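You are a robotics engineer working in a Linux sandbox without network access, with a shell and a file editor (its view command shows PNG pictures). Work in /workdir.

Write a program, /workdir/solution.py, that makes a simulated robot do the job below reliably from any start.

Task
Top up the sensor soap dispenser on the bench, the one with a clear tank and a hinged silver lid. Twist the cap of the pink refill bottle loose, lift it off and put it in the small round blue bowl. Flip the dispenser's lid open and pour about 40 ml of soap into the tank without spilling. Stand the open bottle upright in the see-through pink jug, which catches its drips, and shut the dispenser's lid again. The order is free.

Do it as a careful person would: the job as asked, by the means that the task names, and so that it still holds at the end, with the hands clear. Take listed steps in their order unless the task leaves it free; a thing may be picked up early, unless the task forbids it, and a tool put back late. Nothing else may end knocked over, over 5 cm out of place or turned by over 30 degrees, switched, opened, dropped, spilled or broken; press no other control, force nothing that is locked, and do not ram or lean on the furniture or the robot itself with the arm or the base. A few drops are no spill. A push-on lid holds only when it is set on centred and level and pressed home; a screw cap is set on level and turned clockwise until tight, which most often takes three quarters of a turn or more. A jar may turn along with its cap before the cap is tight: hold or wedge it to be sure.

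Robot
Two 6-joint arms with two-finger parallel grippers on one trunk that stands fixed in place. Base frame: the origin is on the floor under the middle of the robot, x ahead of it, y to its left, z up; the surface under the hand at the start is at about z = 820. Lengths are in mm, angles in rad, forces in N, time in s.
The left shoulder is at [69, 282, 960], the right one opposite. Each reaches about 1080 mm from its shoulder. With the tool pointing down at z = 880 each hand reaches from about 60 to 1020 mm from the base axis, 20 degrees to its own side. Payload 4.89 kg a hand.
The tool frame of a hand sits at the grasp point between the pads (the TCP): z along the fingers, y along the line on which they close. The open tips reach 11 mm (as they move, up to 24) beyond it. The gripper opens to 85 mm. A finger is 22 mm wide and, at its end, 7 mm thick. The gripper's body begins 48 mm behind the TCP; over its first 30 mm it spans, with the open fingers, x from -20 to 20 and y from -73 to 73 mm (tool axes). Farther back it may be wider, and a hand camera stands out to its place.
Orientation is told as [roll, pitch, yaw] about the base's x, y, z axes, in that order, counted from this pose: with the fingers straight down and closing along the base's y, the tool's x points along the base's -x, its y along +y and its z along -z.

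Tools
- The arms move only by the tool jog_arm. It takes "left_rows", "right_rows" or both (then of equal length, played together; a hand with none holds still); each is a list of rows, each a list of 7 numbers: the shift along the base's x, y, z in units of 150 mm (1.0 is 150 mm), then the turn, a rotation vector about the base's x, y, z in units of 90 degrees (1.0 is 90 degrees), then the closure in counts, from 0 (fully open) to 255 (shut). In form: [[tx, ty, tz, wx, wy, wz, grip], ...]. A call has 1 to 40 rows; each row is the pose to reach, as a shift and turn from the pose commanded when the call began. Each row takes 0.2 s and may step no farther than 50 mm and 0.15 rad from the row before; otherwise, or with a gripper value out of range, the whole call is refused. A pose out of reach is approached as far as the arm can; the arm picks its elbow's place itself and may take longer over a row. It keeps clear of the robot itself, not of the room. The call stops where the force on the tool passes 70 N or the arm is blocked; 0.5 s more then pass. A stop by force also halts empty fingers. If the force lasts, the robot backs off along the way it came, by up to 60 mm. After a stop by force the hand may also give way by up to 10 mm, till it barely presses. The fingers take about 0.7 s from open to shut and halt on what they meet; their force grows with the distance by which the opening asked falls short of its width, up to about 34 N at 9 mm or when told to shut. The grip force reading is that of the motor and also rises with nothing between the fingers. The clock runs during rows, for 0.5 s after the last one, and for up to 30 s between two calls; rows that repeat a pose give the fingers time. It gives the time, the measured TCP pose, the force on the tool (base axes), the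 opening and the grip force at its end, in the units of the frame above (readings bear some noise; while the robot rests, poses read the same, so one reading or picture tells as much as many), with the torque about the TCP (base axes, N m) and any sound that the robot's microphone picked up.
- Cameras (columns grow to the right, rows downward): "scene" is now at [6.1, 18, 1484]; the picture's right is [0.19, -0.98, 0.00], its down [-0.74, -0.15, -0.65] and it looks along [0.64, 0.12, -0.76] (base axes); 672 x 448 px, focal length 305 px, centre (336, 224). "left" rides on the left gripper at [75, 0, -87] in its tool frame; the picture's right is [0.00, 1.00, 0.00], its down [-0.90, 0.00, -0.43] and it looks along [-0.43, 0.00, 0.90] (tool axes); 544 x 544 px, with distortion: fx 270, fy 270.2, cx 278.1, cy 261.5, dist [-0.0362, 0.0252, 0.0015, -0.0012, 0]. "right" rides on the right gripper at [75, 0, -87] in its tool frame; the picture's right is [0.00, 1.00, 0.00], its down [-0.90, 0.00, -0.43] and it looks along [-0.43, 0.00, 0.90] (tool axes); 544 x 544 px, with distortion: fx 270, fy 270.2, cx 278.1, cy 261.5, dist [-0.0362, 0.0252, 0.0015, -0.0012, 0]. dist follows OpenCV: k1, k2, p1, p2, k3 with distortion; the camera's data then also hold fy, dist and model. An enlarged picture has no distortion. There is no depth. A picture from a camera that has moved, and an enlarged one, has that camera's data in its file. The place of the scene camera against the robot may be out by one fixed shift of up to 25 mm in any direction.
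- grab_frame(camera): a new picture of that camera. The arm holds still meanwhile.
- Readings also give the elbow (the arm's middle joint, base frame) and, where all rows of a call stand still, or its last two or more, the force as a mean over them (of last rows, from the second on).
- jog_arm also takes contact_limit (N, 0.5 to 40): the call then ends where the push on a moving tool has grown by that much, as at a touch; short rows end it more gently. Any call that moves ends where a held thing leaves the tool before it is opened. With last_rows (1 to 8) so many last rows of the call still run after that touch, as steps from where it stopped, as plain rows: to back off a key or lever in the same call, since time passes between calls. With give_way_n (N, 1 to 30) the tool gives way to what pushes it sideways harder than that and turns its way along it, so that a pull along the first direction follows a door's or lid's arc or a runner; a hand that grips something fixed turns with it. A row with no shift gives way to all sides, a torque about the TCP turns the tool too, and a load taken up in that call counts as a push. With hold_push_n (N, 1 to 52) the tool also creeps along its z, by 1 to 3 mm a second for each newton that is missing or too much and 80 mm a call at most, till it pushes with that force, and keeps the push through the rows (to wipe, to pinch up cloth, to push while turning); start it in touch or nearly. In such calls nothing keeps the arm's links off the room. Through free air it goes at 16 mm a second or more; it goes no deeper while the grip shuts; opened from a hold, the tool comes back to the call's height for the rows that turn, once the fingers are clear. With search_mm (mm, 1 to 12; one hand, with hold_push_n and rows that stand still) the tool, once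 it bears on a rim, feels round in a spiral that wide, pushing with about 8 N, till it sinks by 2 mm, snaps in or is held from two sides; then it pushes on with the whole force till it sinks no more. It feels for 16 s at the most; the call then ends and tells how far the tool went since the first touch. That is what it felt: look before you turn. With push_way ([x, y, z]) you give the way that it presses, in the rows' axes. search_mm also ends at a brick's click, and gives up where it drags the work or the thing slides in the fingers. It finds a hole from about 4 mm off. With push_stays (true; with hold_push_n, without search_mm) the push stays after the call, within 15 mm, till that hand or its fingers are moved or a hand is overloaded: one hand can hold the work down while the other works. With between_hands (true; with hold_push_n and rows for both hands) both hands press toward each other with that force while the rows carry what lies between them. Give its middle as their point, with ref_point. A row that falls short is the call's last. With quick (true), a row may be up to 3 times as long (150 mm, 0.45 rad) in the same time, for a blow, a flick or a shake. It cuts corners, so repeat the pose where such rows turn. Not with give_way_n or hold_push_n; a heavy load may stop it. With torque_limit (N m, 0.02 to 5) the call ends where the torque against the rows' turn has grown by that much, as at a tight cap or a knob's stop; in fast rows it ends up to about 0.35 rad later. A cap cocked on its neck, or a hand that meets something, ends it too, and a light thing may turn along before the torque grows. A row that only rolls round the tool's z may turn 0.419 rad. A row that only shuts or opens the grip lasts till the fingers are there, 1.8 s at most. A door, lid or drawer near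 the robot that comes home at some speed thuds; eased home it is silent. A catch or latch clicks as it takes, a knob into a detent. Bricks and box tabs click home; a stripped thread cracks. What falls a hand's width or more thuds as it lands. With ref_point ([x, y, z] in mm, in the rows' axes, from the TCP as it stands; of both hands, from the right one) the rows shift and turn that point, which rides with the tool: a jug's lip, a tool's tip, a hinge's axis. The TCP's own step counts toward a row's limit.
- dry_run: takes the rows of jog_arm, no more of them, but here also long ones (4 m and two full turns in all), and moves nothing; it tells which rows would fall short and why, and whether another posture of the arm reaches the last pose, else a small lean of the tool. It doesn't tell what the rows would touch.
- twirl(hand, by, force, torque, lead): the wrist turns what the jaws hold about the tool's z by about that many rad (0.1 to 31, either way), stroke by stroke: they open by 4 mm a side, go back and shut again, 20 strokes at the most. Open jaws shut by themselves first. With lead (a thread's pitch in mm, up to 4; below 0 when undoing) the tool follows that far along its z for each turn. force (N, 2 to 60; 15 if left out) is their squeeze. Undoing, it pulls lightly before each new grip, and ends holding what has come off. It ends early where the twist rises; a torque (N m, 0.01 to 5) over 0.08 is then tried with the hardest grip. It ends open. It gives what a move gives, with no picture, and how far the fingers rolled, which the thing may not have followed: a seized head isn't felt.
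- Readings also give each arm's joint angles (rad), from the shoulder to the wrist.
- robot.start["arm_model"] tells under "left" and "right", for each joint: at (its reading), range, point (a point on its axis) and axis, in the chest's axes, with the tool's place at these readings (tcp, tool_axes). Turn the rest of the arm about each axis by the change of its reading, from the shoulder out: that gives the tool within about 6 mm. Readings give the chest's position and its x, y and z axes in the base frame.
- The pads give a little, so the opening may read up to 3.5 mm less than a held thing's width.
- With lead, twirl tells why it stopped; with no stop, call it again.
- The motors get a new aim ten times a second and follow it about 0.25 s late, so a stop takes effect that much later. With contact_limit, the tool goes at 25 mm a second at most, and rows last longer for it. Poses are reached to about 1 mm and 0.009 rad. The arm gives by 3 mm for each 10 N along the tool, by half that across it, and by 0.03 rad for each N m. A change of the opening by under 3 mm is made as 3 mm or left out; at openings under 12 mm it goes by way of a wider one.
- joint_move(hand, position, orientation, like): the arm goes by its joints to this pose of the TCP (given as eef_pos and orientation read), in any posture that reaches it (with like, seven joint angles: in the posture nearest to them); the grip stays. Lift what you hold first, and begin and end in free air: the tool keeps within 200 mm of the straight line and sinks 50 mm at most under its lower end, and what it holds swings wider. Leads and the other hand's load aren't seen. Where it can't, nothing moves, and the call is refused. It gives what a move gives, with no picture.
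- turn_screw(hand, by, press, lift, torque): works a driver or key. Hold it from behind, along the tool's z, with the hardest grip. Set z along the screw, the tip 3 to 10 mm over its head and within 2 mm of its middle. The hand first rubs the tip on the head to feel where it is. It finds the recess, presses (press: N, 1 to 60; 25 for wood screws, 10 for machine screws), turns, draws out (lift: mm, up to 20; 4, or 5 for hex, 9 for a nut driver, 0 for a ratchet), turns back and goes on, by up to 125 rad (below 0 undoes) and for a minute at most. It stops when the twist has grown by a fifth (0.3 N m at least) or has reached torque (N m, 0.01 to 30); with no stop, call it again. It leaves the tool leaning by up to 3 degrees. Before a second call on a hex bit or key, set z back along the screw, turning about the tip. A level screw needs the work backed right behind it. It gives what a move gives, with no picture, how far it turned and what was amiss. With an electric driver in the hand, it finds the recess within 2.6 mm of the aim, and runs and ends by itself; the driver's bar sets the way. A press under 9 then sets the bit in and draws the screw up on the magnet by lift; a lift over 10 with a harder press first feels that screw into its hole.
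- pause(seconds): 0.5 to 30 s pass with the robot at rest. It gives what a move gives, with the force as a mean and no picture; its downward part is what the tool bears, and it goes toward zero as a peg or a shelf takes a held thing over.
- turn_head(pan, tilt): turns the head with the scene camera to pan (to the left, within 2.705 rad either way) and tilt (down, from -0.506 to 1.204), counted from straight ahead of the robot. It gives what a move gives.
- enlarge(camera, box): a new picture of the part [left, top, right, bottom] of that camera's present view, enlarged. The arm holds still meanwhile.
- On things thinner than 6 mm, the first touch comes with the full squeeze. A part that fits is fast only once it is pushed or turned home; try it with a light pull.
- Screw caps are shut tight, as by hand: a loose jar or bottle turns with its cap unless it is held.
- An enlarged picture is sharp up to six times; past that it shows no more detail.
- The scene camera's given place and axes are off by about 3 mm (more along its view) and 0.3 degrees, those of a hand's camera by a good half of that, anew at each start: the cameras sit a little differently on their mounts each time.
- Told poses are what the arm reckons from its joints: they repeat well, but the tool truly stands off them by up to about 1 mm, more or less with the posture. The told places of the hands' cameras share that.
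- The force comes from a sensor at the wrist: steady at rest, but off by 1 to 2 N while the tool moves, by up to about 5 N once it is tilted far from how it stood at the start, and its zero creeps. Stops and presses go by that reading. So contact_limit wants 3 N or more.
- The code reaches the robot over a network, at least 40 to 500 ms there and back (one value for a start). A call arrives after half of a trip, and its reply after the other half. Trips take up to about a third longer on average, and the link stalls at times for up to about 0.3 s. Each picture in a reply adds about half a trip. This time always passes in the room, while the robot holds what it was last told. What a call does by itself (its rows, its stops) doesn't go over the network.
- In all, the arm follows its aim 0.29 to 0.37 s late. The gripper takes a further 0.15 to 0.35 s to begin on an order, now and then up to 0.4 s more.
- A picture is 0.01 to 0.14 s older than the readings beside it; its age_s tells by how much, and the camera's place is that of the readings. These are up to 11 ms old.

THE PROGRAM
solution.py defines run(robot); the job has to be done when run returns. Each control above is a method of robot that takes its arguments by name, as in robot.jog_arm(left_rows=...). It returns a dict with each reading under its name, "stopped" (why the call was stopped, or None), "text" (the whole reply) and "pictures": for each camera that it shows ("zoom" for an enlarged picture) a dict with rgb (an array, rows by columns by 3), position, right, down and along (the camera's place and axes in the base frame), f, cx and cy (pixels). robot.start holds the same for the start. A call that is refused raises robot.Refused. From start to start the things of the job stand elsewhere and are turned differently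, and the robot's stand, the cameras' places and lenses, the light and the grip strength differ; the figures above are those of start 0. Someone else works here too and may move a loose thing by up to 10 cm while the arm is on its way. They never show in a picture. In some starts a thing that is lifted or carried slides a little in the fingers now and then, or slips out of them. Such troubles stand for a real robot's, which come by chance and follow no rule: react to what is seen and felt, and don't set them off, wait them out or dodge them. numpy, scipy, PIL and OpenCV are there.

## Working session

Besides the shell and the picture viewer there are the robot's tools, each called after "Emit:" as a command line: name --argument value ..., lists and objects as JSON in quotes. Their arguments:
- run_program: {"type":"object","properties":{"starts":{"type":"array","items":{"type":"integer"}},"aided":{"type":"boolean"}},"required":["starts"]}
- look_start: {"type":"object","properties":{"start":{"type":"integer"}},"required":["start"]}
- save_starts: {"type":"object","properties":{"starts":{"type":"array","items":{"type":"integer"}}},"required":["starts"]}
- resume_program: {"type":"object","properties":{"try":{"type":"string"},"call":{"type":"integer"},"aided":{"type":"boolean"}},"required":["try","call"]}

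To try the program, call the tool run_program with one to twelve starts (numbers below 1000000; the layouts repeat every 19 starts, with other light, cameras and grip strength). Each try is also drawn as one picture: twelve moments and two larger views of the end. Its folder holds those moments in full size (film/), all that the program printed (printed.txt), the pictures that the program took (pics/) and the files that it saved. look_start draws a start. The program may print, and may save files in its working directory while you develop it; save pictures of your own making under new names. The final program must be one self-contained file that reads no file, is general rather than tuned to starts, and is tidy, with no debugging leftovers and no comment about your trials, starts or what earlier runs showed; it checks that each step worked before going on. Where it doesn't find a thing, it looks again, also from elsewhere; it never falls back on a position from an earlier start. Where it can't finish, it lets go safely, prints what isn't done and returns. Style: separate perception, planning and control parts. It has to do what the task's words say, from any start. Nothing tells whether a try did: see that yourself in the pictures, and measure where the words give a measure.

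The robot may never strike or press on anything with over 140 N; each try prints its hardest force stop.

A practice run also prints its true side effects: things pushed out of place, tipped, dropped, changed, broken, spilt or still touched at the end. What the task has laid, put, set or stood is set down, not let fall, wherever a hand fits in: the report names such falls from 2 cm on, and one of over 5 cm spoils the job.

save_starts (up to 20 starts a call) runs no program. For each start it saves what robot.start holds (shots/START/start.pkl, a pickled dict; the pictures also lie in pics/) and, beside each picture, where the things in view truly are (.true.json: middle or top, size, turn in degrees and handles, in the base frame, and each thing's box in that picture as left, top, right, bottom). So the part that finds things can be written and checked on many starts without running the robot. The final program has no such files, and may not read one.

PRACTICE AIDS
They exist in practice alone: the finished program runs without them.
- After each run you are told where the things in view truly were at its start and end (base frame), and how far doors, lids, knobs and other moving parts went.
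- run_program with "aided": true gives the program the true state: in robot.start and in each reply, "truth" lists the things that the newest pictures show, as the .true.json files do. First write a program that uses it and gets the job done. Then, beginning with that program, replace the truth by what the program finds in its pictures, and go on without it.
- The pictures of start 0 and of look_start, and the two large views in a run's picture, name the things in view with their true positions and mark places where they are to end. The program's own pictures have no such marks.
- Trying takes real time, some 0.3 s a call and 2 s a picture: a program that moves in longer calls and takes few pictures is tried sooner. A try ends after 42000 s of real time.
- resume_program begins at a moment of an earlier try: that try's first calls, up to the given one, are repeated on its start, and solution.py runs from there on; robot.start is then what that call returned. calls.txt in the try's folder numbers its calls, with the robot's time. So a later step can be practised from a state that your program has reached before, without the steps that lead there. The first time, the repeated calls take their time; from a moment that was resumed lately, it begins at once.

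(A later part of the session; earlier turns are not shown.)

View /workdir/runs/022_start51/film.png

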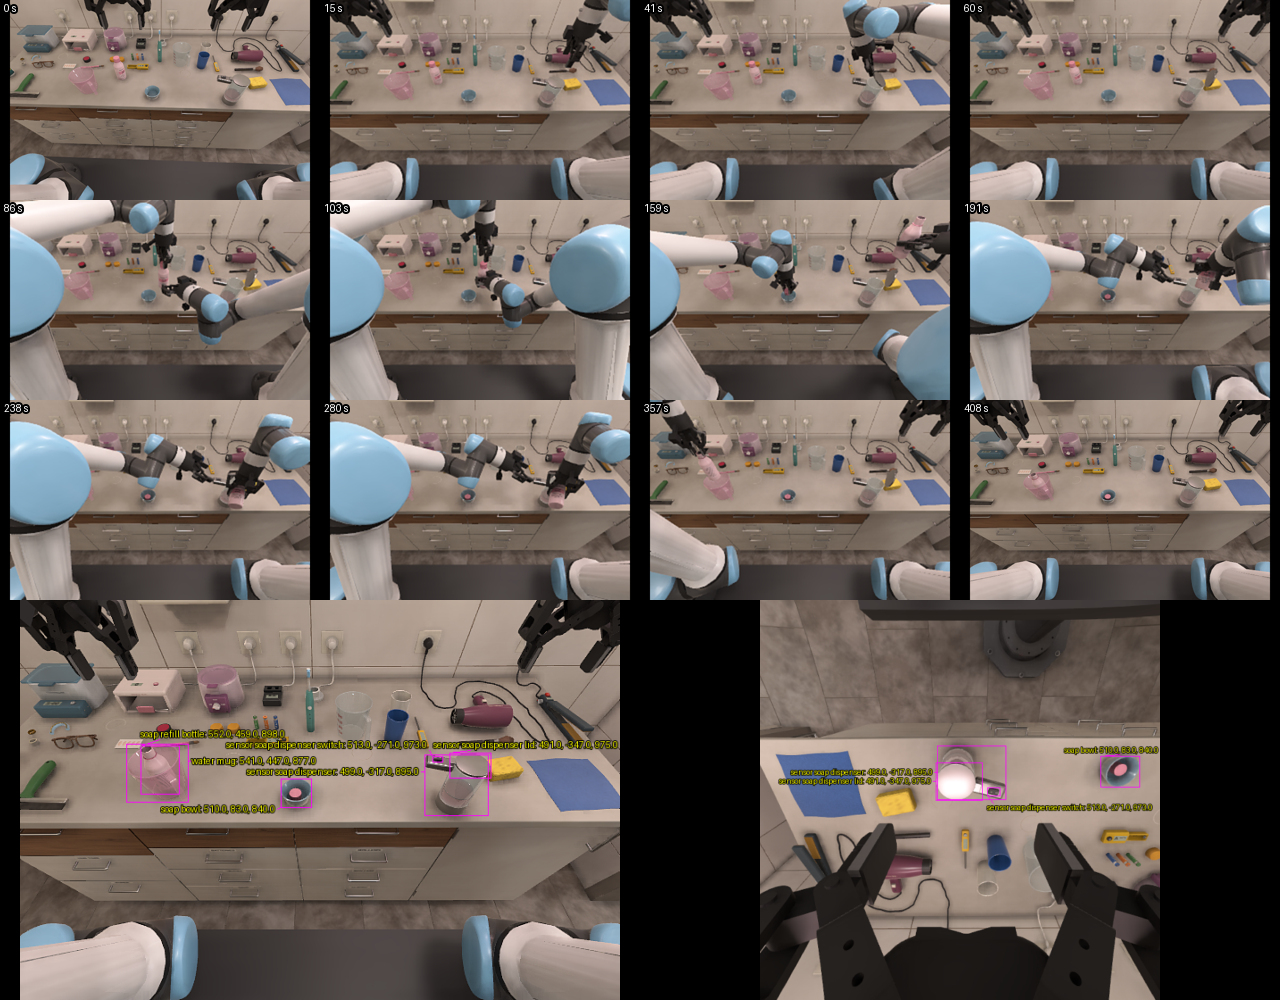

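```bash
cd /workdir; cat dev/build.sh; wc -l dev/p*.py; cat dev/p0_head.py; cat dev/p1_perception.py
```

```text
#!/bin/bash
cd /workdir/dev; cat p0_head.py p1_perception.py p2_planning.py p3_control.py > ../solution.py
[ "$1" = final ] || cat dbg.py >> ../solution.py
[ -n "$2" ] && cat $2 >> ../solution.py
python3 -m py_compile ../solution.py && wc -l ../solution.py
  112 dev/p0_head.py
  453 dev/p1_perception.py
  373 dev/p2_planning.py
  559 dev/p3_control.py
  380 dev/p3_old.py
 1877 total
"""Top up the sensor soap dispenser from the pink refill bottle.

The right hand flips the lid open, holds the bottle, pours, and shuts the lid.
The left hand fetches the bottle, undoes the cap, lays it in the bowl, watches
the soap level through the tank's wall, and stands the bottle in the jug.

Parts: PERCEPTION (where things are), PLANNING (where the hands can go) and
CONTROL (moves, and the checked steps of the job). Units: mm, rad, N, ml.
"""
import itertools
import math
from collections import Counter
from contextlib import contextmanager, suppress
from dataclasses import dataclass, replace

import cv2
import numpy as np
from scipy import ndimage
from scipy.spatial.distance import cdist
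from scipy.spatial.transform import Rotation

DOSE_ML, ENOUGH_ML = 40.0, 38.5
BENCH = 820.0

# Shapes of the things; heights count from a thing's foot.
BOTTLE_R, SHOULDER_H = 28.0, 96.0
COLLAR_H, NECK_R, MOUTH_H = 128.0, 14.3, 148.0
CAP_R, CAP_FOOT_H, CAP_TOP_H = 17.0, 131.0, 151.0
BOWL_R, BOWL_H, BOWL_FLOOR_H = 41.3, 40.0, 9.0
JUG_R, JUG_FOOT_R, JUG_H, JUG_FLOOR_H, JUG_HANDLE_R = 63.5, 50.0, 114.0, 4.0, 102.0
# The dispenser's own x runs from the tank's axis along the spout.
TANK_R, TANK_BORE_R, TANK_FOOT_H, TANK_H = 40.0, 37.0, 31.0, 150.0
LID_R, LID_H = 39.5, 157.0
HINGE = np.array([-40.0, 0.0, 152.0])
LID_OPEN = math.radians(97)

UP = np.array([0.0, 0.0, 1.0])
deg = math.radians


def turn(vector):
    """Rotation matrix of a rotation vector."""
    return Rotation.from_rotvec(np.asarray(vector, float)).as_matrix()


def turn_vector(matrix):
    return Rotation.from_matrix(matrix).as_rotvec()


def heading(azimuth):
    return np.array([math.cos(azimuth), math.sin(azimuth), 0.0])


def wrap(angle):
    return (angle + math.pi) % (2 * math.pi) - math.pi


def unit(vectors):
    return vectors / np.maximum(np.linalg.norm(vectors, axis=-1, keepdims=True), 1e-9)


@dataclass(frozen=True)
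class Frame:
    """A place and its axes (the columns of R)."""
    p: np.ndarray
    R: np.ndarray

    @staticmethod
    def upright(x, y, z=BENCH, yaw=0.0):
        return Frame(np.array([x, y, z], float), turn(UP * yaw))

    @property
    def yaw(self):
        return math.atan2(self.R[1, 0], self.R[0, 0])

    @property
    def tilt(self):
        return math.acos(min(1.0, max(-1.0, self.R[2, 2])))

    def at(self, local):
        return self.p + np.asarray(local, float) @ self.R.T

    def local(self, points):
        return (np.asarray(points, float) - self.p) @ self.R

    def shifted(self, shift):
        return Frame(self.p + shift, self.R)

    def inverse(self):
        return Frame(-self.p @ self.R, self.R.T)

    def __mul__(self, other):
        return Frame(self.at(other.p), self.R @ other.R)


# A hand's camera (right, down, along) in its tool frame.
CAMERA = Frame(np.array([75.0, 0.0, -87.0]), turn([0.0, deg(-25.5), 0.0]) @ turn(UP * deg(90)))


def lid_frame(angle):
    """Carries points of the shut lid to where they are at this angle (dispenser's frame)."""
    R = turn([0.0, -angle, 0.0])
    return Frame(HINGE - R @ HINGE, R)


class Trouble(Exception):
    """A step did not work out."""


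class NoRoom(Trouble):
    """No way was found for a hand to do something."""


# ======================================================================
# PERCEPTION
# ======================================================================

class View:
    """An undistorted picture as brightness and two colour ratios, with its camera."""
    CHANNEL_GAIN = np.array([1.0, 3.0, 3.0], np.float32)
    FAINT_EDGE = 0.022

    def __init__(self, picture, mount_error=None, tint=None):
        camera = Frame(np.array(picture["position"], float), np.array([picture[k] for k in ("right", "down", "along")]).T)
        self.camera = camera if mount_error is None else camera * mount_error
        self.eye = self.camera.p
        self.focal = np.array([picture["f"], picture.get("fy", picture["f"])], float)
        self.centre = np.array([picture["cx"], picture["cy"]], float) - 0.5
        rgb = np.asarray(picture["rgb"], np.float32)
        if picture.get("dist") is not None:
            matrix = np.array([[self.focal[0], 0, self.centre[0]], [0, self.focal[1], self.centre[1]], [0, 0, 1]])
            rgb = cv2.undistort(rgb, matrix, np.array(picture["dist"], float))
        rgb = cv2.GaussianBlur(rgb, (0, 0), 0.8)
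        self.clipped = (rgb[..., ::2] > 246).astype(np.float32)
        log = np.log(rgb + 8)
        self.colour = np.dstack([log.mean(2), log[..., 0] - log[..., 1], log[..., 2] - log[..., 1]])
        self.tint = self._bench_colour() if tint is None else tint
        self.colour -= self.tint
        self._grain = {}

    def _bench_colour(self):
        x, y = np.meshgrid(np.arange(420, 700, 10.0), np.arange(-600, 600, 10.0))
        pixels, seen = self.project(np.stack([x, y, np.full_like(x, BENCH)], -1))
        values = self.sample(self.colour, pixels[seen]) if seen.any() else self.colour.reshape(-1, 3)
        return np.median(values[values[:, 0] >= np.median(values[:, 0]) - 0.5], 0)

    def project(self, points):
        """Pixels of the points, and which of them lie in the picture."""
        rays = self.camera.local(points)
        pixels = self.centre + self.focal * rays[..., :2] / np.maximum(rays[..., 2:], 1.0)
        height, width = self.colour.shape[:2]
        inside = (pixels > 3).all(-1) & (pixels < [width - 4, height - 4]).all(-1)
        return pixels, inside & (rays[..., 2] > 20)

    def scale(self, point):
        """Pixels per mm at a point."""
        return self.focal[0] / max(self.camera.local(point)[2], 40.0)

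    @staticmethod
    def sample(image, pixels):
        flat = np.clip(pixels.reshape(-1, 2), -1e4, 1e4).astype(np.float32)
        padded = np.zeros((-(-len(flat) // 1024) * 1024, 2), np.float32)
        padded[:len(flat)] = flat
        values = cv2.remap(image, padded.reshape(-1, 1024, 2), None, cv2.INTER_LINEAR, borderMode=cv2.BORDER_REPLICATE)
        return values.reshape(len(padded), -1)[:len(flat)].reshape(*pixels.shape[:-1], -1)

    def grain(self, spread):
        """Direction of nearby edges as a doubled-angle vector, of length 1 at a clear edge."""
        spread = max(0.5, round(spread * 2) / 2)
        if spread not in self._grain:
            weighted = self.colour * self.CHANNEL_GAIN
            gx, gy = (cv2.Sobel(weighted, cv2.CV_32F, dx, 1 - dx) / 8 for dx in (1, 0))
            xx, yy, xy = (cv2.GaussianBlur(g.sum(2), (0, 0), spread) for g in (gx * gx, gy * gy, gx * gy))
            total = xx + yy + self.FAINT_EDGE ** 2
            self._grain[spread] = np.dstack([(yy - xx) / total, -2 * xy / total])
        return self._grain[spread]


# Outlines. For eyes (n x 3, in a thing's own frame) each gives points on the
# thing's edges, the edges' directions there, and which points face that eye.

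def _round_points(eyes, offsets, radii, heights):
    angles = np.arctan2(eyes[:, 1], eyes[:, 0])[:, None] + offsets
    outward = np.stack([np.cos(angles), np.sin(angles), np.zeros_like(angles)], -1)
    return outward * np.asarray(radii)[..., None] + UP * np.asarray(heights)[..., None], outward


def ring(eyes, height, radius, count, half_arc=math.pi):
    """A level circle, or the part of it that is nearest to the eye."""
    offsets = ((np.arange(count) + 0.5) / count * 2 - 1) * half_arc
    points, outward = _round_points(eyes, offsets, radius, height)
    return points, np.cross(UP, outward), np.ones(points.shape[:2], bool)


def foot(eyes, height, radius, count):
    """The near part of a wall's lower edge; the wall hides it from straight above."""
    points, directions, _ = ring(eyes, height, radius, count, deg(75))
    return points, directions, ((eyes[:, None, :2] - points[..., :2]) * points[..., :2]).sum(-1) > 0


def flanks(eyes, low, high, count):
    """Both sides of a cone between two (height, radius) pairs."""
    share = np.tile((np.arange(count) + 0.5) / count, 2)
    heights, radii = (low[k] + share * (high[k] - low[k]) for k in (0, 1))
    slope = (high[1] - low[1]) / (high[0] - low[0])
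    cosine = (radii - slope * (heights - eyes[:, 2:])) / np.maximum(np.hypot(eyes[:, :1], eyes[:, 1:2]), 1.0)
    offsets = np.arccos(np.clip(cosine, -1, 1)) * np.repeat([1, -1], count)
    points, outward = _round_points(eyes, offsets, radii, heights)
    return points, unit(UP + slope * outward), np.abs(cosine) < 0.85


def block(eyes, low, high, bevel, spacing):
    """The level edges that bound a rounded block's silhouette, but for those at its low x."""
    corners = np.array([np.add(low, bevel), np.subtract(high, bevel)], float)
    parts = []
    for along, across, side in ((0, 1, 0), (0, 1, 1), (1, 0, 1)):
        count = max(2, round((high[along] - low[along]) / spacing))
        for level in (0, 1):
            points = np.zeros((count, 3))
            points[:, along] = np.linspace(*corners[:, along], count + 2)[1:-1]
            points[:, across], points[:, 2] = corners[side, across], corners[level, 2]
            faces = np.eye(3)[across] * (2 * side - 1), UP * (2 * level - 1)
            sight = eyes[:, None] - points
            normals = unit(np.cross(np.eye(3)[along], sight))
            normals *= np.sign(normals @ (faces[0] + faces[1]))[..., None]
            parts.append((points + bevel * normals, np.broadcast_to(np.eye(3)[along], sight.shape),
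                          (sight @ faces[0] > 0) != (sight @ faces[1] > 0)))
    return join(*parts)


def join(*parts):
    return tuple(np.concatenate(items, 1) for items in zip(*parts))


def body_outline(eyes):
    return join(flanks(eyes, (104, 27), (124, 16), 3), flanks(eyes, (4, BOTTLE_R), (SHOULDER_H, BOTTLE_R), 7),
                foot(eyes, 0.5, BOTTLE_R - 1, 14))


def cap_outline(eyes):
    return ring(eyes, CAP_TOP_H - 0.3, CAP_R - 0.2, 40)


def mouth_outline(eyes):
    return ring(eyes, MOUTH_H, NECK_R - 1.7, 40)


def bottle_outline(eyes):
    return join(ring(eyes, CAP_TOP_H, CAP_R, 20), flanks(eyes, (CAP_FOOT_H, CAP_R), (CAP_TOP_H, CAP_R), 3),
                body_outline(eyes))


def open_bottle_outline(eyes):
    """Without the foot, which from above looks like the label's stripe."""
    return join(ring(eyes, MOUTH_H, NECK_R - 1, 16), ring(eyes, COLLAR_H - 3, 16.5, 8, deg(70)),
                flanks(eyes, (4, BOTTLE_R), (SHOULDER_H, BOTTLE_R), 12))


def loose_cap_outline(eyes):
    """A circle that is near to the cap's silhouette whichever way up it lies."""
    return ring(eyes, 13.0, CAP_R + 1.5, 24)


def bowl_outline(eyes):
    return ring(eyes, BOWL_H, BOWL_R, 40)


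def jug_outline(eyes):
    return join(ring(eyes, JUG_H, JUG_R, 48), flanks(eyes, (5, JUG_FOOT_R), (JUG_H, JUG_R), 6),
                foot(eyes, 1.0, JUG_FOOT_R, 10))


def stand_outline(eyes):
    return join(flanks(eyes, (2, TANK_R), (TANK_H, TANK_R), 8), foot(eyes, 0.5, TANK_R, 10),
                foot(eyes, TANK_FOOT_H, TANK_R, 10))


def lid_outline(eyes, angle):
    """The rim of that face of the lid which the eye sees."""
    lid = lid_frame(angle)
    eyes = lid.local(eyes)
    points, directions, facing = ring(eyes, np.where(eyes[:, 2:] > LID_H - 3, LID_H, LID_H - 6), LID_R, 40)
    return lid.at(points), directions @ lid.R.T, facing


def spout_outline(eyes):
    return join(block(eyes, (41, -15, 132), (102, 15, 150), 4, 5), block(eyes, (70, -6.5, 150), (92, 6.5, 156), 1, 4))


def shut_tank_outline(eyes):
    return join(lid_outline(eyes, 0.0), stand_outline(eyes))


def open_tank_outline(eyes):
    return join(ring(eyes, TANK_H, TANK_R - 1, 40), stand_outline(eyes))


def shut_dispenser_outline(eyes):
    return join(shut_tank_outline(eyes), spout_outline(eyes))


def open_dispenser_outline(eyes):
    """From low behind it, the lid hides the spout."""
    points, directions, facing = spout_outline(eyes)
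    hidden = -eyes[:, :1] > np.maximum(np.abs(eyes[:, 1:2]), eyes[:, 2:] - TANK_H)
    return join(open_tank_outline(eyes), (points, directions, facing & ~hidden), lid_outline(eyes, LID_OPEN))


def gripper_outline(_):
    """Edges of the wide open gripper, in the frame of its own camera."""
    edges = np.array([[(9, 42.4, 10.6), (-9, 42.4, 10.6)], [(-10.5, 42.3, 7), (-10.5, 42.3, -23)],
                      [(9, 43.9, 10.4), (9, 48.6, 10.4)], [(19.2, 27.8, -50.8), (21.7, 21.9, -58.1)],
                      [(13.0, 14.6, -51.8), (12.8, 18.6, -54.2)]])
    edges = CAMERA.local(np.concatenate([edges, edges * [1, -1, 1]]))
    points = np.linspace(edges[:, 0], edges[:, 1], 8)[1:-1].reshape(1, -1, 3)
    return points, np.tile(unit(edges[:, 1] - edges[:, 0]), (1, 6, 1)), np.ones(points.shape[:2], bool)


@dataclass(frozen=True)
class Model:
    """How a thing looks: its round outline, and spots (height, radius, colour ratios, leeway)."""
    outline: object
    spots: tuple = ()
    turned_outline: object = None
    fine_outline: object = None


CAP_PINK, PALE_PINK, BOWL_BLUE, NEUTRAL = (0.32, 0.165), (0.11, 0.09), (-0.25, 0.14), (0.0, 0.035)
SOAP_REDNESS = 0.3
MODELS = {
    "bottle": Model(bottle_outline, ((149, 9, CAP_PINK, 0.12), (90, 20, PALE_PINK, 0.09)), None, cap_outline),
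    "open bottle": Model(open_bottle_outline, ((104, 22, PALE_PINK, 0.09),), None, mouth_outline),
    "cap": Model(loose_cap_outline, ((15, 7, CAP_PINK, 0.12),)),
    "bowl": Model(bowl_outline, ((38, 33, BOWL_BLUE, 0.12),)),
    "jug": Model(jug_outline, ((110, 52, PALE_PINK, 0.07), (60, 35, PALE_PINK, 0.07))),
    "dispenser": Model(shut_tank_outline, ((LID_H, 25, NEUTRAL, 0.1),), shut_dispenser_outline),
    "open dispenser": Model(open_tank_outline, (), open_dispenser_outline),
}


def _drawn(view, outline, places, axes):
    """An outline at n poses: its points, their pixels, the edges' directions there, facing, seen."""
    points, directions, facing = outline(np.einsum("ni,nij->nj", view.eye - places, axes))
    across = axes.transpose(0, 2, 1)
    points = places[:, None] + points @ across
    pixels, inside = view.project(points)
    return points, pixels, unit(view.project(points + directions @ across)[0] - pixels), facing, facing & inside


def edge_support(view, outline, places, axes, blur_mm):
    """For each pose, the share of the outline that lies along edges of the picture."""
    grain = view.grain(blur_mm * view.scale(places.mean(0) + 100 * UP))
    scores = []
    for k in range(0, len(places), 2000):
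        _, pixels, along, facing, seen = _drawn(view, outline, places[k:k + 2000], axes[k:k + 2000])
        found = view.sample(grain, pixels)
        match = found[..., 0] * (along[..., 0] ** 2 - along[..., 1] ** 2) + found[..., 1] * 2 * along.prod(-1)
        scores.append((np.maximum(match, -0.3) * seen).sum(1) / np.maximum(facing.sum(1), 1))
    return np.concatenate(scores)


def support(view, outline, frame, blur_mm=0.7):
    return float(edge_support(view, outline, frame.p[None], frame.R[None], blur_mm)[0])


def colour_support(view, spots, places):
    """For each place, how well the picture's colours agree with the spots (0 to 1). Where red or
    blue is clipped, its ratio may be higher than it shows."""
    total = np.ones(len(places))
    for height, radius, colour, leeway in spots:
        offsets = np.array([heading(a) * radius + UP * height for a in np.arange(8) * math.pi / 4])
        pixels, inside = view.project(places[:, None] + offsets)
        miss = (view.sample(view.colour, pixels)[..., 1:] - colour) / leeway
        miss = np.where(view.sample(view.clipped, pixels) > 0.5, np.maximum(miss, -0.5), miss)
        total *= (np.exp(-(miss ** 2).sum(-1) ** 2) * inside).mean(1)
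    return total ** (1 / max(len(spots), 1))


def fit_outline(view, outline, frame, leeway, reach_mm=6.0):
    """Pulls an outline onto the picture's edges. leeway: how far each of the three shifts and
    three turns (along the frame's own axes) may be off. Gives the frame and its support."""
    leeway = np.asarray(leeway, float)
    weighted = view.colour * view.CHANNEL_GAIN
    scale = view.scale(frame.at(UP * 100))
    change = np.zeros(6)
    for reach in np.geomspace(max(reach_mm * scale, 2.0), max(1.0 * scale, 1.5), 7):
        now = frame * Frame(change[:3], turn(change[3:]))
        points, pixels, along, _, seen = (a[0] for a in _drawn(view, outline, now.p[None], now.R[None]))
        if seen.sum() < 8:
            return frame, 0.0
        points, pixels, normals = points[seen], pixels[seen], along[seen][:, ::-1] * [1, -1]
        steps = np.arange(-math.ceil(reach) - 1, math.ceil(reach) + 1.1, 0.5)
        lines = pixels[:, None] + steps[:, None] * normals[:, None]
        profile = sum(view.sample(weighted, lines + k * along[seen][:, None]) for k in (-1.5, 0, 1.5)) / 3
        contrast = np.linalg.norm(np.gradient(profile, 0.5, axis=1), axis=2)
        peaks = contrast == ndimage.maximum_filter1d(contrast, 3, axis=1)
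        peaks[:, [0, -1]] = False
        best = np.argmax(np.sqrt(contrast) * peaks * np.exp(-(steps / reach) ** 2), axis=1)
        strength = contrast[np.arange(len(best)), best]
        strength = strength ** 2 / (strength ** 2 + view.FAINT_EDGE ** 2) * peaks.any(1)
        moves = [np.tile(axis, (len(points), 1)) for axis in now.R.T] + [np.cross(axis, points - now.p) for axis in now.R.T]
        slopes = np.stack([((view.project(points + 1e-3 * m)[0] - pixels) * normals).sum(1) * 1e3 for m in moves], 1)
        slopes, step = slopes * leeway, np.zeros(6)
        for _ in range(4):
            weights = strength / (1 + ((steps[best] - slopes @ step) / (0.5 * reach)) ** 2) ** 2
            stiff = slopes.T * weights / 4
            step = np.linalg.solve(stiff @ slopes + np.eye(6), stiff @ steps[best] - change / np.maximum(leeway, 1e-9))
        change += step * leeway
    frame = frame * Frame(change[:3], turn(change[3:]))
    return frame, support(view, outline, frame)


def _upright_axes(yaws):
    return Rotation.from_rotvec(np.outer(yaws, UP)).as_matrix()


def _best_turn(views, outline, place, blur_mm):
    """The yaw (and small shift) at which a thing that isn't round fits best."""
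    x, y, yaws = (a.ravel() for a in np.meshgrid([-3.0, 0, 3], [-3.0, 0, 3], np.arange(90) * deg(4)))
    places = place + np.stack([x, y, 0 * x], 1)
    scores = sum(edge_support(v, outline, places, _upright_axes(yaws), blur_mm).reshape(9, 90).max(0) for v in views)
    return float(yaws[scores.argmax()]), float(scores.max())


def candidates(views, model, x_range, y_range, step, count=3):
    """The likeliest places of a thing that stands on the bench, as (score, frame), best first."""
    x, y = np.meshgrid(np.arange(*x_range, step), np.arange(*y_range, step))
    places = np.stack([x.ravel(), y.ravel(), np.full(x.size, BENCH)], 1)
    total = np.zeros(x.shape)
    for view in views:
        score = colour_support(view, model.spots, places)
        likely = score > 0.2
        score[~likely] = 0
        if likely.any():
            axes = np.broadcast_to(np.eye(3), (likely.sum(), 3, 3))
            score[likely] *= edge_support(view, model.outline, places[likely], axes, step / 2)
        total += ndimage.maximum_filter(score.reshape(x.shape), 3 if len(views) > 1 else 1)
    total = total + 0.1 * ndimage.uniform_filter(total, 3)
    found = []
    for _ in range(count):
        k = total.argmax()
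        score, yaw = total.flat[k] / 1.1, 0.0
        total[np.hypot(x - x.flat[k], y - y.flat[k]) < 35] = 0
        if model.turned_outline is not None:
            yaw, turned = _best_turn(views, model.turned_outline, places[k], step / 2)
            score = (score + turned) / 2
        found.append((score, Frame(places[k], turn(UP * yaw))))
    return sorted(found, key=lambda item: -item[0])


def pinpoint(view, model, expected, radius):
    """Finds a standing thing in one close view. Gives a score (0 to 1) and its frame."""
    spans = [(centre - radius, centre + radius + 1) for centre in expected.p[:2]]
    outline = model.turned_outline or model.outline
    found = []
    for frame in [expected] + [frame for _, frame in candidates([view], model, *spans, 3.0)]:
        frame, score = fit_outline(view, outline, frame, (10, 10, 0, 0, 0, 0.2 if model.turned_outline else 0))
        if model.fine_outline is not None:
            frame, score = fit_outline(view, model.fine_outline, frame, (5, 5, 0, 0, 0, 0), 3.0)
        colour = colour_support(view, model.spots, frame.p[None])[0]
        found.append((score * min(1.0, 1.5 * colour), frame))
    return max(found, key=lambda item: item[0])


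def mount_error(view):
    """How a hand's camera sits off its told place, judged by where it shows the open gripper."""
    apparent, score = fit_outline(view, gripper_outline, view.camera, (1.5, 1.5, 2, 0.002, 0.002, 0.002), 4.0)
    return apparent.inverse() * view.camera if score > 0.6 else None


def soap_in_sight(view, dispenser):
    """The share of the tank's mouth, seen from above, that shows the soap's full colour."""
    mouth = np.array([heading(2.4 * k) * math.sqrt(k / 150) * (TANK_BORE_R - 3) + UP * TANK_H for k in range(150)])
    return float(np.mean(view.sample(view.colour, view.project(dispenser.at(mouth))[0])[:, 1] > SOAP_REDNESS))


def wall_lines(view, frame, radius, heights, half_arc=deg(55)):
    """The near wall of a cylinder, unrolled and filtered so that lines round its axis stand out."""
    arc = ring(frame.local(view.eye)[None], 0.0, radius, round(half_arc / deg(0.9)), half_arc)[0]
    pixels, _ = view.project(frame.at(arc + heights[:, None, None] * UP))
    step = heights[1] - heights[0]
    lines = ndimage.gaussian_filter(view.sample(view.colour, pixels) * view.CHANNEL_GAIN, (0.6 / step, 1.2, 0), order=(2, 0, 0))
    return np.tanh(lines / step ** 2 / 0.15).astype(np.float32)


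def best_row(lines, pattern):
    """How well a pattern fits at best among the lines (0 to 1), and from which row on."""
    match = cv2.matchTemplate(lines, pattern, cv2.TM_CCORR_NORMED).max(1)
    return float(match.max()), int(match.argmax())


class Gauge:
    """Follows the meniscus up the tank's near wall, in the pictures of a camera that stands still."""
    STEP = 0.1
    LEVELS = np.arange(TANK_FOOT_H + 8, TANK_H - 20, STEP)

    def __init__(self, view, dispenser):
        self.dispenser = dispenser
        lines, half = wall_lines(view, dispenser, TANK_BORE_R, self.LEVELS), round(3.5 / self.STEP)
        strength = ndimage.gaussian_filter1d((lines.mean(1) ** 2).sum(1), 1.0 / self.STEP)
        self.first = int(strength[2 * half:-2 * half].argmax()) + half
        self.meniscus = lines[self.first:self.first + 2 * half]
        self.foot = self._foot(view, 7.0)

    def _foot(self, view, reach):
        return wall_lines(view, self.dispenser, TANK_R, TANK_FOOT_H + np.arange(-reach, reach, self.STEP))

    def tank_in_place(self, view):
        return best_row(self._foot(view, 7.5), self.foot)[0] > 0.55

    def read(self, view):
        """The ml that have been added since the first picture, and how sure that is."""
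        score, row = best_row(wall_lines(view, self.dispenser, TANK_BORE_R, self.LEVELS), self.meniscus)
        return (row - self.first) * self.STEP * math.pi * TANK_BORE_R ** 2 / 1000, score


class Label:
    """The print of a held bottle, which may slide and turn in the fingers in its x-z plane."""
    STEP = 0.3

    def __init__(self, view, bottle):
        self.print = wall_lines(view, bottle, BOTTLE_R, np.arange(3, 72, self.STEP), deg(51))

    def _match(self, view, bottle, reach):
        """The best match along and round the bottle's axis, and the frame that it stands for."""
        heights = np.arange(3 - reach, 72 + reach, self.STEP)
        score, row = best_row(wall_lines(view, bottle, BOTTLE_R, heights, deg(69)), self.print)
        return score, bottle.shifted(bottle.R[:, 2] * (row * self.STEP - reach))

    def slid_to(self, view, bottle):
        """The bottle's new frame, if the print has clearly left its place on this one."""
        unmoved, _ = self._match(view, bottle, 0.9)
        if unmoved > 0.75:
            return None
        for step, count in ((2.5, 5), (1.0, 2), (0.4, 2)):
            options = []
            for shift, angle in itertools.product(step * np.arange(-count, count + 1), repeat=2):
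                R = turn([0.0, deg(angle), 0.0])
                options.append(self._match(view, bottle * Frame([shift, 0.0, 40.0] - R @ (40.0 * UP), R), 21.0))
            score, bottle = max(options, key=lambda option: option[0])
        return bottle if score > max(unmoved + 0.1, 0.45) else None


def hanging_bottle(view, outline, bottle):
    """The frame of a bottle that hangs by its top, and its support. It is taken to have slid
    down, or swung about its x, only if that fits the picture clearly better."""
    drops, angles = (a.ravel() for a in np.meshgrid(np.arange(-4.5, 16, 1.5), np.radians(np.arange(-14, 14.1, 0.5))))
    axes = bottle.R @ Rotation.from_rotvec(np.outer(angles, [1.0, 0.0, 0.0])).as_matrix()
    places = bottle.at(UP * CAP_FOOT_H) - axes[:, :, 2] * (CAP_FOOT_H + drops[:, None])
    best = edge_support(view, outline, places, axes, 1.2).argmax()
    near, far = (fit_outline(view, outline, frame, (1, 2, 2, 0.03, 0.01, 0), 2.5)
                 for frame in (bottle, Frame(places[best], axes[best])))
    return far if far[1] > near[1] + 0.08 else near


def bottle_top(view, bottle):
    """The frame of a bottle by its top, that frame's support, and whether the cap is on."""
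    cap, mouth = (fit_outline(view, outline, bottle, (8, 8, 0, 0, 0, 0), 9.0) for outline in (cap_outline, mouth_outline))
    return (*cap, True) if cap[1] > mouth[1] else (*mouth, False)


def cap_in_bowl(view, bowl):
    x, y = np.meshgrid(*[np.arange(-20, 21, 4.0)] * 2)
    places = bowl.at(np.stack([x.ravel(), y.ravel(), 0 * x.ravel()], 1))
    return colour_support(view, ((BOWL_FLOOR_H + 18, 6, CAP_PINK, 0.14),), places).max() > 0.6
```

```bash
cd /workdir; cat dev/p2_planning.py
```

```text
# ======================================================================
# PLANNING
# ======================================================================

SIDE = {"left": 1, "right": -1}
POINTING_DOWN = np.diag([-1.0, 1.0, -1.0])
FULL_OPENING, FINGERTIP = 85.2, 23.7
ROOMY = 30.0            # a gap that leaves nothing to wish for
HOVER = 90.0            # how far short of its goal a hand stops to look


def tool_axes(azimuth, lean=0.0):
    """Fingers down and leaning toward the azimuth, with the camera on the side they lean from."""
    return turn(UP * azimuth) @ turn([0.0, -lean, 0.0]) @ POINTING_DOWN


def backed_off(tool, distance):
    return tool.shifted(-distance * tool.R[:, 2])


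def raised(tool, height):
    return tool.shifted(UP * height)


def hand_balls(opening):
    """The hand as balls (x, y, z, radius) in its tool frame."""
    half = opening / 2
    finger = ((half + 2, 11, 11), (half + 6, -8, 13), (0.7 * half + 22, -33, 18), (48, -63, 25))
    return np.array([(0, side * y, z, r) for side in (-1, 1) for y, z, r in finger]
                    + [(0, 0, -75, 32), (78, 0, -92, 28), (-40, 0, -92, 22)] + [(0, 0, z, 46) for z in (-110, -150, -195)])


def carried(balls, frame):
    return np.column_stack([frame.at(balls[:, :3]), balls[:, 3]])


BOTTLE_BALLS = np.array([(0, 0, h, BOTTLE_R) for h in (28, 45, 62, 79, SHOULDER_H)] + [(0, 0, 126, 17), (0, 0, 138, 15)]
                        + [(*(20 * heading(a))[:2], 8, 9) for a in np.arange(6) * math.pi / 3])


def arm_bearing(hand, points):
    """Azimuth of the arm's plane when its wrist is at these points."""
    offset = points - [60.0, 420.0 * SIDE[hand], 960.0]
    span = np.hypot(offset[..., 0], offset[..., 1])
    return np.arctan2(offset[..., 1], offset[..., 0]) + SIDE[hand] * np.arcsin(134 / np.maximum(span, 134.0)), span


def swept(hand, tools, shape):
    """The balls that arm and hand fill at these poses, and the least slack (rad) left to a joint."""
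    side, base = SIDE[hand], np.array([60.0, 420.0 * SIDE[hand], 960.0])
    places, axes = np.array([t.p for t in tools]), np.array([t.R for t in tools])
    fingers = axes[:, :, 2]
    wrist = places - 242 * fingers
    bearing, span = arm_bearing(hand, wrist)
    ahead = np.stack([np.cos(bearing), np.sin(bearing), 0 * bearing], 1)
    across = np.cross(UP, ahead)
    link = unit(np.cross(fingers, across))
    bend = wrist - 100 * link
    out, up = ((bend - base) * ahead).sum(1), bend[:, 2] - base[2]
    cosine = (out ** 2 + up ** 2 - 425 ** 2 - 392 ** 2) / (2 * 425 * 392)
    elbow_angle = np.arccos(np.clip(cosine, -1, 1))
    shoulder_angle = np.arctan2(out, up) - np.arctan2(392 * np.sin(elbow_angle), 425 + 392 * np.cos(elbow_angle))
    wrist_angle = shoulder_angle + elbow_angle + np.arctan2(link[:, 2], (link * ahead).sum(1))
    roll = np.arctan2((np.cross(axes[:, :, 0], link) * fingers).sum(1), -(link * axes[:, :, 0]).sum(1))
    slack = min(np.min(s) for s in (elbow_angle - 0.2 - np.maximum(cosine - 1, 0), 2.8 - elbow_angle, shoulder_angle + 1.6,
                                    2.9 - np.abs(wrap(wrist_angle - 1.8)), 3.0 - np.abs(roll), (span - 150) / 200,
                                    np.arccos(np.abs((fingers * across).sum(1))) - 0.2))
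    elbow = base + 425 * (np.sin(shoulder_angle)[:, None] * ahead + np.cos(shoulder_angle)[:, None] * UP)
    forearm_end = bend + 127 * side * across
    centres = [wrist, bend, (bend + forearm_end) / 2] + [forearm_end + k / 5 * (elbow - forearm_end) for k in range(6)]
    arm = np.column_stack([np.concatenate(centres), np.full(len(centres) * len(tools), 60.0)])
    held = places[:, None] + shape[:, :3] @ axes.transpose(0, 2, 1)
    return np.vstack([arm, np.column_stack([held.reshape(-1, 3), np.tile(shape[:, 3], len(tools))])]), float(slack)


def gap_between(first, second):
    if not len(first) or not len(second):
        return math.inf
    return float((cdist(first[:, :3], second[:, :3]) - first[:, 3:] - second[:, 3]).min())


@dataclass(frozen=True)
class Room:
    """What stands on the bench (name: frame), the lid's angle, the balls of the other arm, and
    the x at which the bench's clutter begins."""
    things: dict
    lid: float = 0.0
    other_arm: object = ()
    back: float = 640.0

    def with_thing(self, name, frame):
        things = {**self.things, name: frame}
        return replace(self, things=things, back=max(Room.back, *(thing.p[0] + 45 for thing in things.values())))

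    def without(self, *names):
        return replace(self, things={name: frame for name, frame in self.things.items() if name not in names})

    def _cylinders(self):
        """(frame, radius, height) of everything solid."""
        yield Frame.upright(0, 0, 0), 130.0, 1600.0
        for name, frame in self.things.items():
            if name == "dispenser":
                lid = frame * lid_frame(self.lid)
                yield frame, TANK_R, TANK_H
                yield lid * Frame.upright(0, 0, TANK_H), LID_R, LID_H - TANK_H
                yield lid * Frame.upright(43, 0, TANK_H), 12.0, LID_H - TANK_H
                for along, top in ((55, TANK_H), (74, 160.0), (88, 160.0)):
                    yield frame * Frame.upright(along, 0, 0), 17.0, top
            elif name == "bottle":
                yield frame, BOTTLE_R, 120.0
                yield frame, CAP_R, CAP_TOP_H
            elif name == "jug":
                yield frame, JUG_HANDLE_R, JUG_H
            elif name == "bowl":
                yield frame, BOWL_R, BOWL_H

    def gap(self, balls):
        """The least gap between the balls and the room. Clutter, which counts by half, is taken
        to lie all over the bench and to stand ever taller toward its back."""
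        def distance(aside, above):
            outside = np.hypot(np.maximum(aside, 0), np.maximum(above, 0))
            return float((outside + np.minimum(np.maximum(aside, above), 0) - balls[:, 3]).min())

        gaps = [(ROOMY + distance(edge - balls[:, 0], balls[:, 2] - BENCH - top)) / 2
                for edge, top in ((300, 20), (self.back, 125), (self.back + 65, 230))]
        for frame, radius, height in self._cylinders():
            x, y, z = frame.local(balls[:, :3]).T
            gaps.append(distance(np.hypot(x, y) - radius, np.abs(z - height / 2) - height / 2))
        return min(*gaps, gap_between(balls, self.other_arm))

    def leeway(self, hand, tools, shape):
        """How well a hand fits at these poses: its least gap, or 100 mm for each rad of slack."""
        balls, slack = swept(hand, tools, shape)
        return min(self.gap(balls), 100 * slack, ROOMY)


def best_of(options, what):
    """Of (leeway, cost, plan) options, the plan that gives most leeway for its cost."""
    options = [option for option in options if option[0] > 0]
    if not options:
        raise NoRoom(f"there is no room to {what}")
    return max(options, key=lambda option: option[0] - option[1])[2]


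def between(hand, start, goal, step, turn_step, eased=False):
    """Poses along a straight move, the goal included. The hand yaws the way that its wrist allows."""
    ends = []
    for tool in (start, goal):
        rotation = Rotation.from_matrix(tool.R @ POINTING_DOWN)
        bearing = arm_bearing(hand, tool.p)[0]
        yaw = bearing + wrap(2 * math.atan2(*rotation.as_quat()[2:]) - bearing)
        ends.append(np.array([*tool.p, yaw, *(Rotation.from_rotvec(-yaw * UP) * rotation).as_rotvec()]))
    change = ends[1] - ends[0]
    count = max(np.linalg.norm(change[:3]) / step, np.linalg.norm(change[3:]) / turn_step, 1.0)
    shares = np.linspace(0, 1, math.ceil(count * (1.5 if eased else 1)) + 1)[1:]
    values = ends[0] + np.outer(shares ** 2 * (3 - 2 * shares) if eased else shares, change)
    axes = (Rotation.from_rotvec(np.outer(values[:, 3], UP)) * Rotation.from_rotvec(values[:, 4:])).as_matrix()
    return [Frame(p, R @ POINTING_DOWN) for p, R in zip(values[:, :3], axes)]


def plan_route(room, hand, start, goal, shape, least=0.0):
    """Waypoints to the goal: straight, or up, across and down, if need be by a detour. Only
    near its ends may the route be as tight as they are."""
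    def lifted(tool, level):
        return raised(tool, max(0.0, level - tool.p[2]))

    halfway = between(hand, start, goal, 10, 0.05)
    halfway = halfway[len(halfway) // 2]
    wanted = min(room.leeway(hand, [tool], shape) for tool in (start, goal)) - 2
    routes = [[goal]]
    levels = np.arange(min(start.p[2], goal.p[2]) + 40, 1340, 40)
    routes += [[lifted(start, level), lifted(goal, level), goal] for level in levels]
    for detour in ([-90, 0, 0], [0, 120 * SIDE[hand], 0], [90, 0, 0], [-120, 200 * SIDE[hand], 0]):
        for level in levels[::2]:
            routes += [[raised(start, rise), lifted(halfway, level).shifted(detour), raised(goal, rise), goal]
                       for rise in (0, 50, 120)]
            routes.append([start.shifted(detour), lifted(start, level).shifted(detour), lifted(goal, level), goal])
            routes.append([lifted(start, level), lifted(goal, level).shifted(detour), goal.shifted(detour), goal])
    options = []
    for route in routes:
        poses = [tool for a, b in zip([start] + route, route) for tool in between(hand, a, b, 15, 0.1)]
        middle = [tool for tool in poses if min(np.linalg.norm(tool.p - end.p) for end in (start, goal)) > 90]
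        leeway, clear = room.leeway(hand, poses, shape), room.leeway(hand, middle, shape) if middle else ROOMY
        if leeway >= wanted and clear >= ROOMY - 5:
            return route
        options.append((min(leeway - min(wanted, least), clear - least), 0.02 * len(poses) - clear, route))
    return best_of(options, f"move the {hand} hand")


def parked(hand, shift=(0.0, 0.0, 0.0)):
    return Frame(np.array([410.0, 330.0 * SIDE[hand], 1260.0]) + shift, tool_axes(0.0))


def top_grip(place, azimuth, lean=0.0):
    """The tool's pose that has the ends of the pads on a place."""
    return backed_off(Frame(place, tool_axes(azimuth, lean)), 12.0)


def azimuth_of(tool):
    return math.atan2(-tool.R[0, 1], tool.R[1, 1])


def plan_from_above(room, hand, place, shape, leans=(0.0,), rise=HOVER):
    """The top grip at a place that leaves most room, also on the way down to it."""
    bearing = arm_bearing(hand, place)[0] - 0.2 * SIDE[hand]
    options = []
    for lean in leans:
        for swing in np.radians(np.arange(-135, 136, 15)):
            tool = top_grip(place, bearing + swing, lean)
            leeway = room.leeway(hand, [raised(tool, h) for h in np.linspace(0, rise, 4)], shape)
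            options.append((leeway, 3 * abs(swing) + 25 * lean, tool))
    return best_of(options, "reach down")


def plan_set_down(room, hand, held, shape, spot):
    """The tool's pose that stands a held thing on the bench, at or near a spot known to be free."""
    options = []
    for x, y, yaw in itertools.product(range(-120, 121, 40), range(-120, 121, 40), np.radians(np.arange(0, 360, 30))):
        tool = Frame.upright(spot[0] + x, spot[1] + y, BENCH, yaw) * held.inverse()
        tools = [raised(tool, height) for height in (15, 60, 130, 200)] + [backed_off(tool, HOVER)]
        options.append((room.leeway(hand, tools, shape), 0.1 * math.hypot(x, y), tool))
    return best_of(options, "set it down")


# --- the lid

TAB_OPENING, TAB_PINCH, TAB_WIDTH = 33.0, 13.0, 19.0
LID_AJAR, TAB_APPROACH = deg(33), 25.0


def tab_paths(dispenser, azimuth, slant):
    """The two swings that open the lid by its tab, each as a list of poses. The shut lid is
    pinched from above; once ajar, it is pinched anew at a slant."""
    tip = turn([0.0, slant, 0.0])
    from_above = Frame(np.array([55.5, 0.0, TANK_H + 2 + FINGERTIP]), tool_axes(azimuth))
    slanting = Frame(HINGE + [88.0, 0.0, 3.3] + tip @ [3.0, 0.0, 20.0], tip @ tool_axes(azimuth))
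    return [[dispenser * lid_frame(angle) * pinch for angle in np.linspace(low, high, 2 + int((high - low) / deg(2.5)))]
            for pinch, low, high in ((from_above, 0.0, LID_AJAR), (slanting, LID_AJAR, LID_OPEN))]


def shutting_path(dispenser, azimuth):
    """The poses in which the shut fingers' front corner pushes the lid down from behind."""
    return [dispenser * Frame(lid_frame(angle).at([26.0, 0.0, LID_H]) + [-11.0, 0.0, FINGERTIP], tool_axes(azimuth))
            for angle in np.radians(np.arange(118, 9, -3))]


def lid_vantage(room):
    """The right hand's pose for a look down on the dispenser, square to its spout."""
    dispenser = room.things["dispenser"]
    tools = [dispenser * Frame(np.array([10.0, 0.0, 340.0 if room.lid else 290.0]), tool_axes(azimuth)) for azimuth in (0.0, math.pi)]
    return best_of([(room.leeway("right", [tool], hand_balls(FULL_OPENING)), 2 * off_line(tool), tool) for tool in tools],
                   "look at the lid")


def off_line(tool):
    """How far the right hand is turned out of line with its arm."""
    return abs(wrap(azimuth_of(tool) - 0.4))


def plan_opening(room):
    """The right hand's swings that open the lid."""
    options = []
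    for azimuth, slant in itertools.product((0.0, math.pi), (deg(64), deg(88))):
        paths = tab_paths(room.things["dispenser"], azimuth, slant)
        tools = [tool for path in paths for tool in path + [backed_off(path[k], TAB_APPROACH) for k in (0, -1)]]
        leeway = room.without("dispenser").leeway("right", tools, hand_balls(TAB_OPENING))
        options.append((leeway, 2 * off_line(tools[0]) + 10 * slant, paths))
    return best_of(options, "open the lid")


def plan_shutting(room):
    """The right hand's path that pushes the lid nearly shut."""
    options = []
    for azimuth in (0.0, math.pi):
        path = shutting_path(room.things["dispenser"], azimuth)
        leeway = room.without("dispenser").leeway("right", path + [raised(path[0], 70)], hand_balls(0.0))
        options.append((leeway, 2 * off_line(path[0]), path))
    return best_of(options, "shut the lid")


# --- the bottle from hand to hand

CAP_GRIP_H, NECK_GRIP_H = 143.5, 142.0
TOP_OPENING, HANDOVER_OPENING = 58.0, 47.0
TWIST_GRIP_H = 148.5                                       # keeps the fingertips off the bowl's narrow floor
BODY_GRIP = Frame(UP * 62.0, tool_axes(0.0, deg(65)))      # the right tool in the bottle's frame
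BODY_APPROACH = 110.0
APPROACH = {"left": 35.0, "right": 55.0}                   # the last stretch to a grip, where a hand feels its way
TOP_AZIMUTH = deg(-90)                                     # of the left hand, in the bottle's frame
ACROSS = deg(-90)                                          # turns the left fingers clear of the right hand
WAITING = Frame.upright(520, -400, 1105, deg(30)) * BODY_GRIP      # the right hand, out of the left one's way


def plan_handover(room, left_grip):
    """Where the bottle is, upright in the air, when both hands are on it (left_grip: in its frame)."""
    options = []
    left_shape = np.vstack([hand_balls(TOP_OPENING), carried(BOTTLE_BALLS, left_grip.inverse())])
    for x, y, z, azimuth in itertools.product((460, 510, 560), range(-100, 201, 50), (885, 950, 1020, 1095), (25, 50)):
        bottle = Frame.upright(x, y, z, deg(azimuth))
        right = [backed_off(bottle * BODY_GRIP, back) for back in (0, BODY_APPROACH / 2, BODY_APPROACH)]
        leeway = min(room.leeway("right", right, hand_balls(FULL_OPENING)),
                     room.leeway("left", [bottle * left_grip, raised(bottle * left_grip, HOVER)], left_shape))
        options.append((leeway, 0.04 * (z - 885) + 0.02 * math.hypot(x - 500, y - 60) + 0.02 * azimuth, bottle))
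    return best_of(options, "pass the bottle from hand to hand")


# --- pouring

LIP = np.array([13.0, 0.0, MOUTH_H])
CARRY_TILT, FIRST_TILT, STEEPEST_TILT = deg(35), deg(56), deg(115)
REST = deg(8)                       # how far the bottle tips back between two doses
POUR_AZIMUTHS = np.radians(np.arange(-40, 131, 10))
POUR_GAP = 9.0


def tilted_bottle(tank, azimuth, tilt, lip_height):
    """The bottle's frame when it tilts toward the azimuth with its lip over the tank."""
    R = turn(UP * azimuth) @ turn([0.0, tilt, 0.0])
    return Frame(tank - 5 * heading(azimuth) + UP * lip_height - R @ LIP, R)


@dataclass(frozen=True)
class Pour:
    """A way to pour: the azimuth that the bottle tilts to, and the lip's height for each tilt."""
    tank: np.ndarray
    grip: Frame
    azimuth: float
    tilts: np.ndarray
    heights: np.ndarray

    def tool(self, tilt, height_for=None):
        height = np.interp(tilt if height_for is None else height_for, self.tilts, self.heights)
        return tilted_bottle(self.tank, self.azimuth, tilt, height) * self.grip

    def dose(self, tilt, dwell):
        """The poses that tip the bottle from rest to the tilt, stay there, and tip it back."""
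        return [self.tool(t, tilt - REST) for t in [tilt - REST / 2, tilt - REST / 8] + [tilt] * dwell + [tilt - REST]]


def plan_pour(room, held, azimuths=POUR_AZIMUTHS):
    """The pour that keeps the lip lowest and clear of lid and spout (held: the bottle in the tool)."""
    dispenser, grip = room.things["dispenser"], held.inverse()
    alone = Room({"dispenser": dispenser}, room.lid)
    shape = np.vstack([hand_balls(2 * BOTTLE_R), carried(BOTTLE_BALLS, held)])
    tilts = np.linspace(CARRY_TILT, STEEPEST_TILT, 9)
    options = []
    for azimuth in azimuths:
        heights = np.full(len(tilts), TANK_H + 25.0)
        for k, tilt in enumerate(tilts):
            while alone.gap(carried(shape, tilted_bottle(dispenser.p, azimuth, tilt, heights[k]) * grip)) < POUR_GAP:
                heights[k] += 2.0
        pour = Pour(dispenser.p, grip, azimuth, tilts, np.maximum.accumulate(heights[::-1])[::-1])
        tools = [pour.tool(tilt) for tilt in tilts]
        leeway = room.without("dispenser").leeway("right", tools + [raised(tools[0], HOVER)], shape)
        off_square = abs(math.cos(azimuth - dispenser.yaw))
        options.append((leeway, 0.3 * (pour.heights[3:].mean() - TANK_H) + 6 * off_square + 3 * abs(azimuth - 0.6), pour))
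    return best_of(options, "pour")


def plan_gauge_view(room):
    """The left hand's pose from which its camera has a clear, slanting view of the tank's wall."""
    target = room.things["dispenser"].at(UP * 75)
    options = []
    for azimuth, lean, distance in itertools.product(np.radians(np.arange(-140, 21, 10)), np.radians([60, 52]), (290, 330)):
        axes = tool_axes(azimuth, lean)
        eye = target - distance * axes @ unit(np.array([-0.1, 0.0, 1.0]))
        tool = Frame(eye - axes @ CAMERA.p, axes)
        sight = np.column_stack([np.linspace(target, eye, 12)[2:], np.full(10, 25.0)])
        leeway = min(room.leeway("left", [tool], hand_balls(FULL_OPENING)), room.without("dispenser").gap(sight))
        options.append((leeway, 4 * abs(azimuth - deg(-65)) + 20 * (deg(60) - lean) + 0.05 * (distance - 290), tool))
    return best_of(options, "watch the tank")
```

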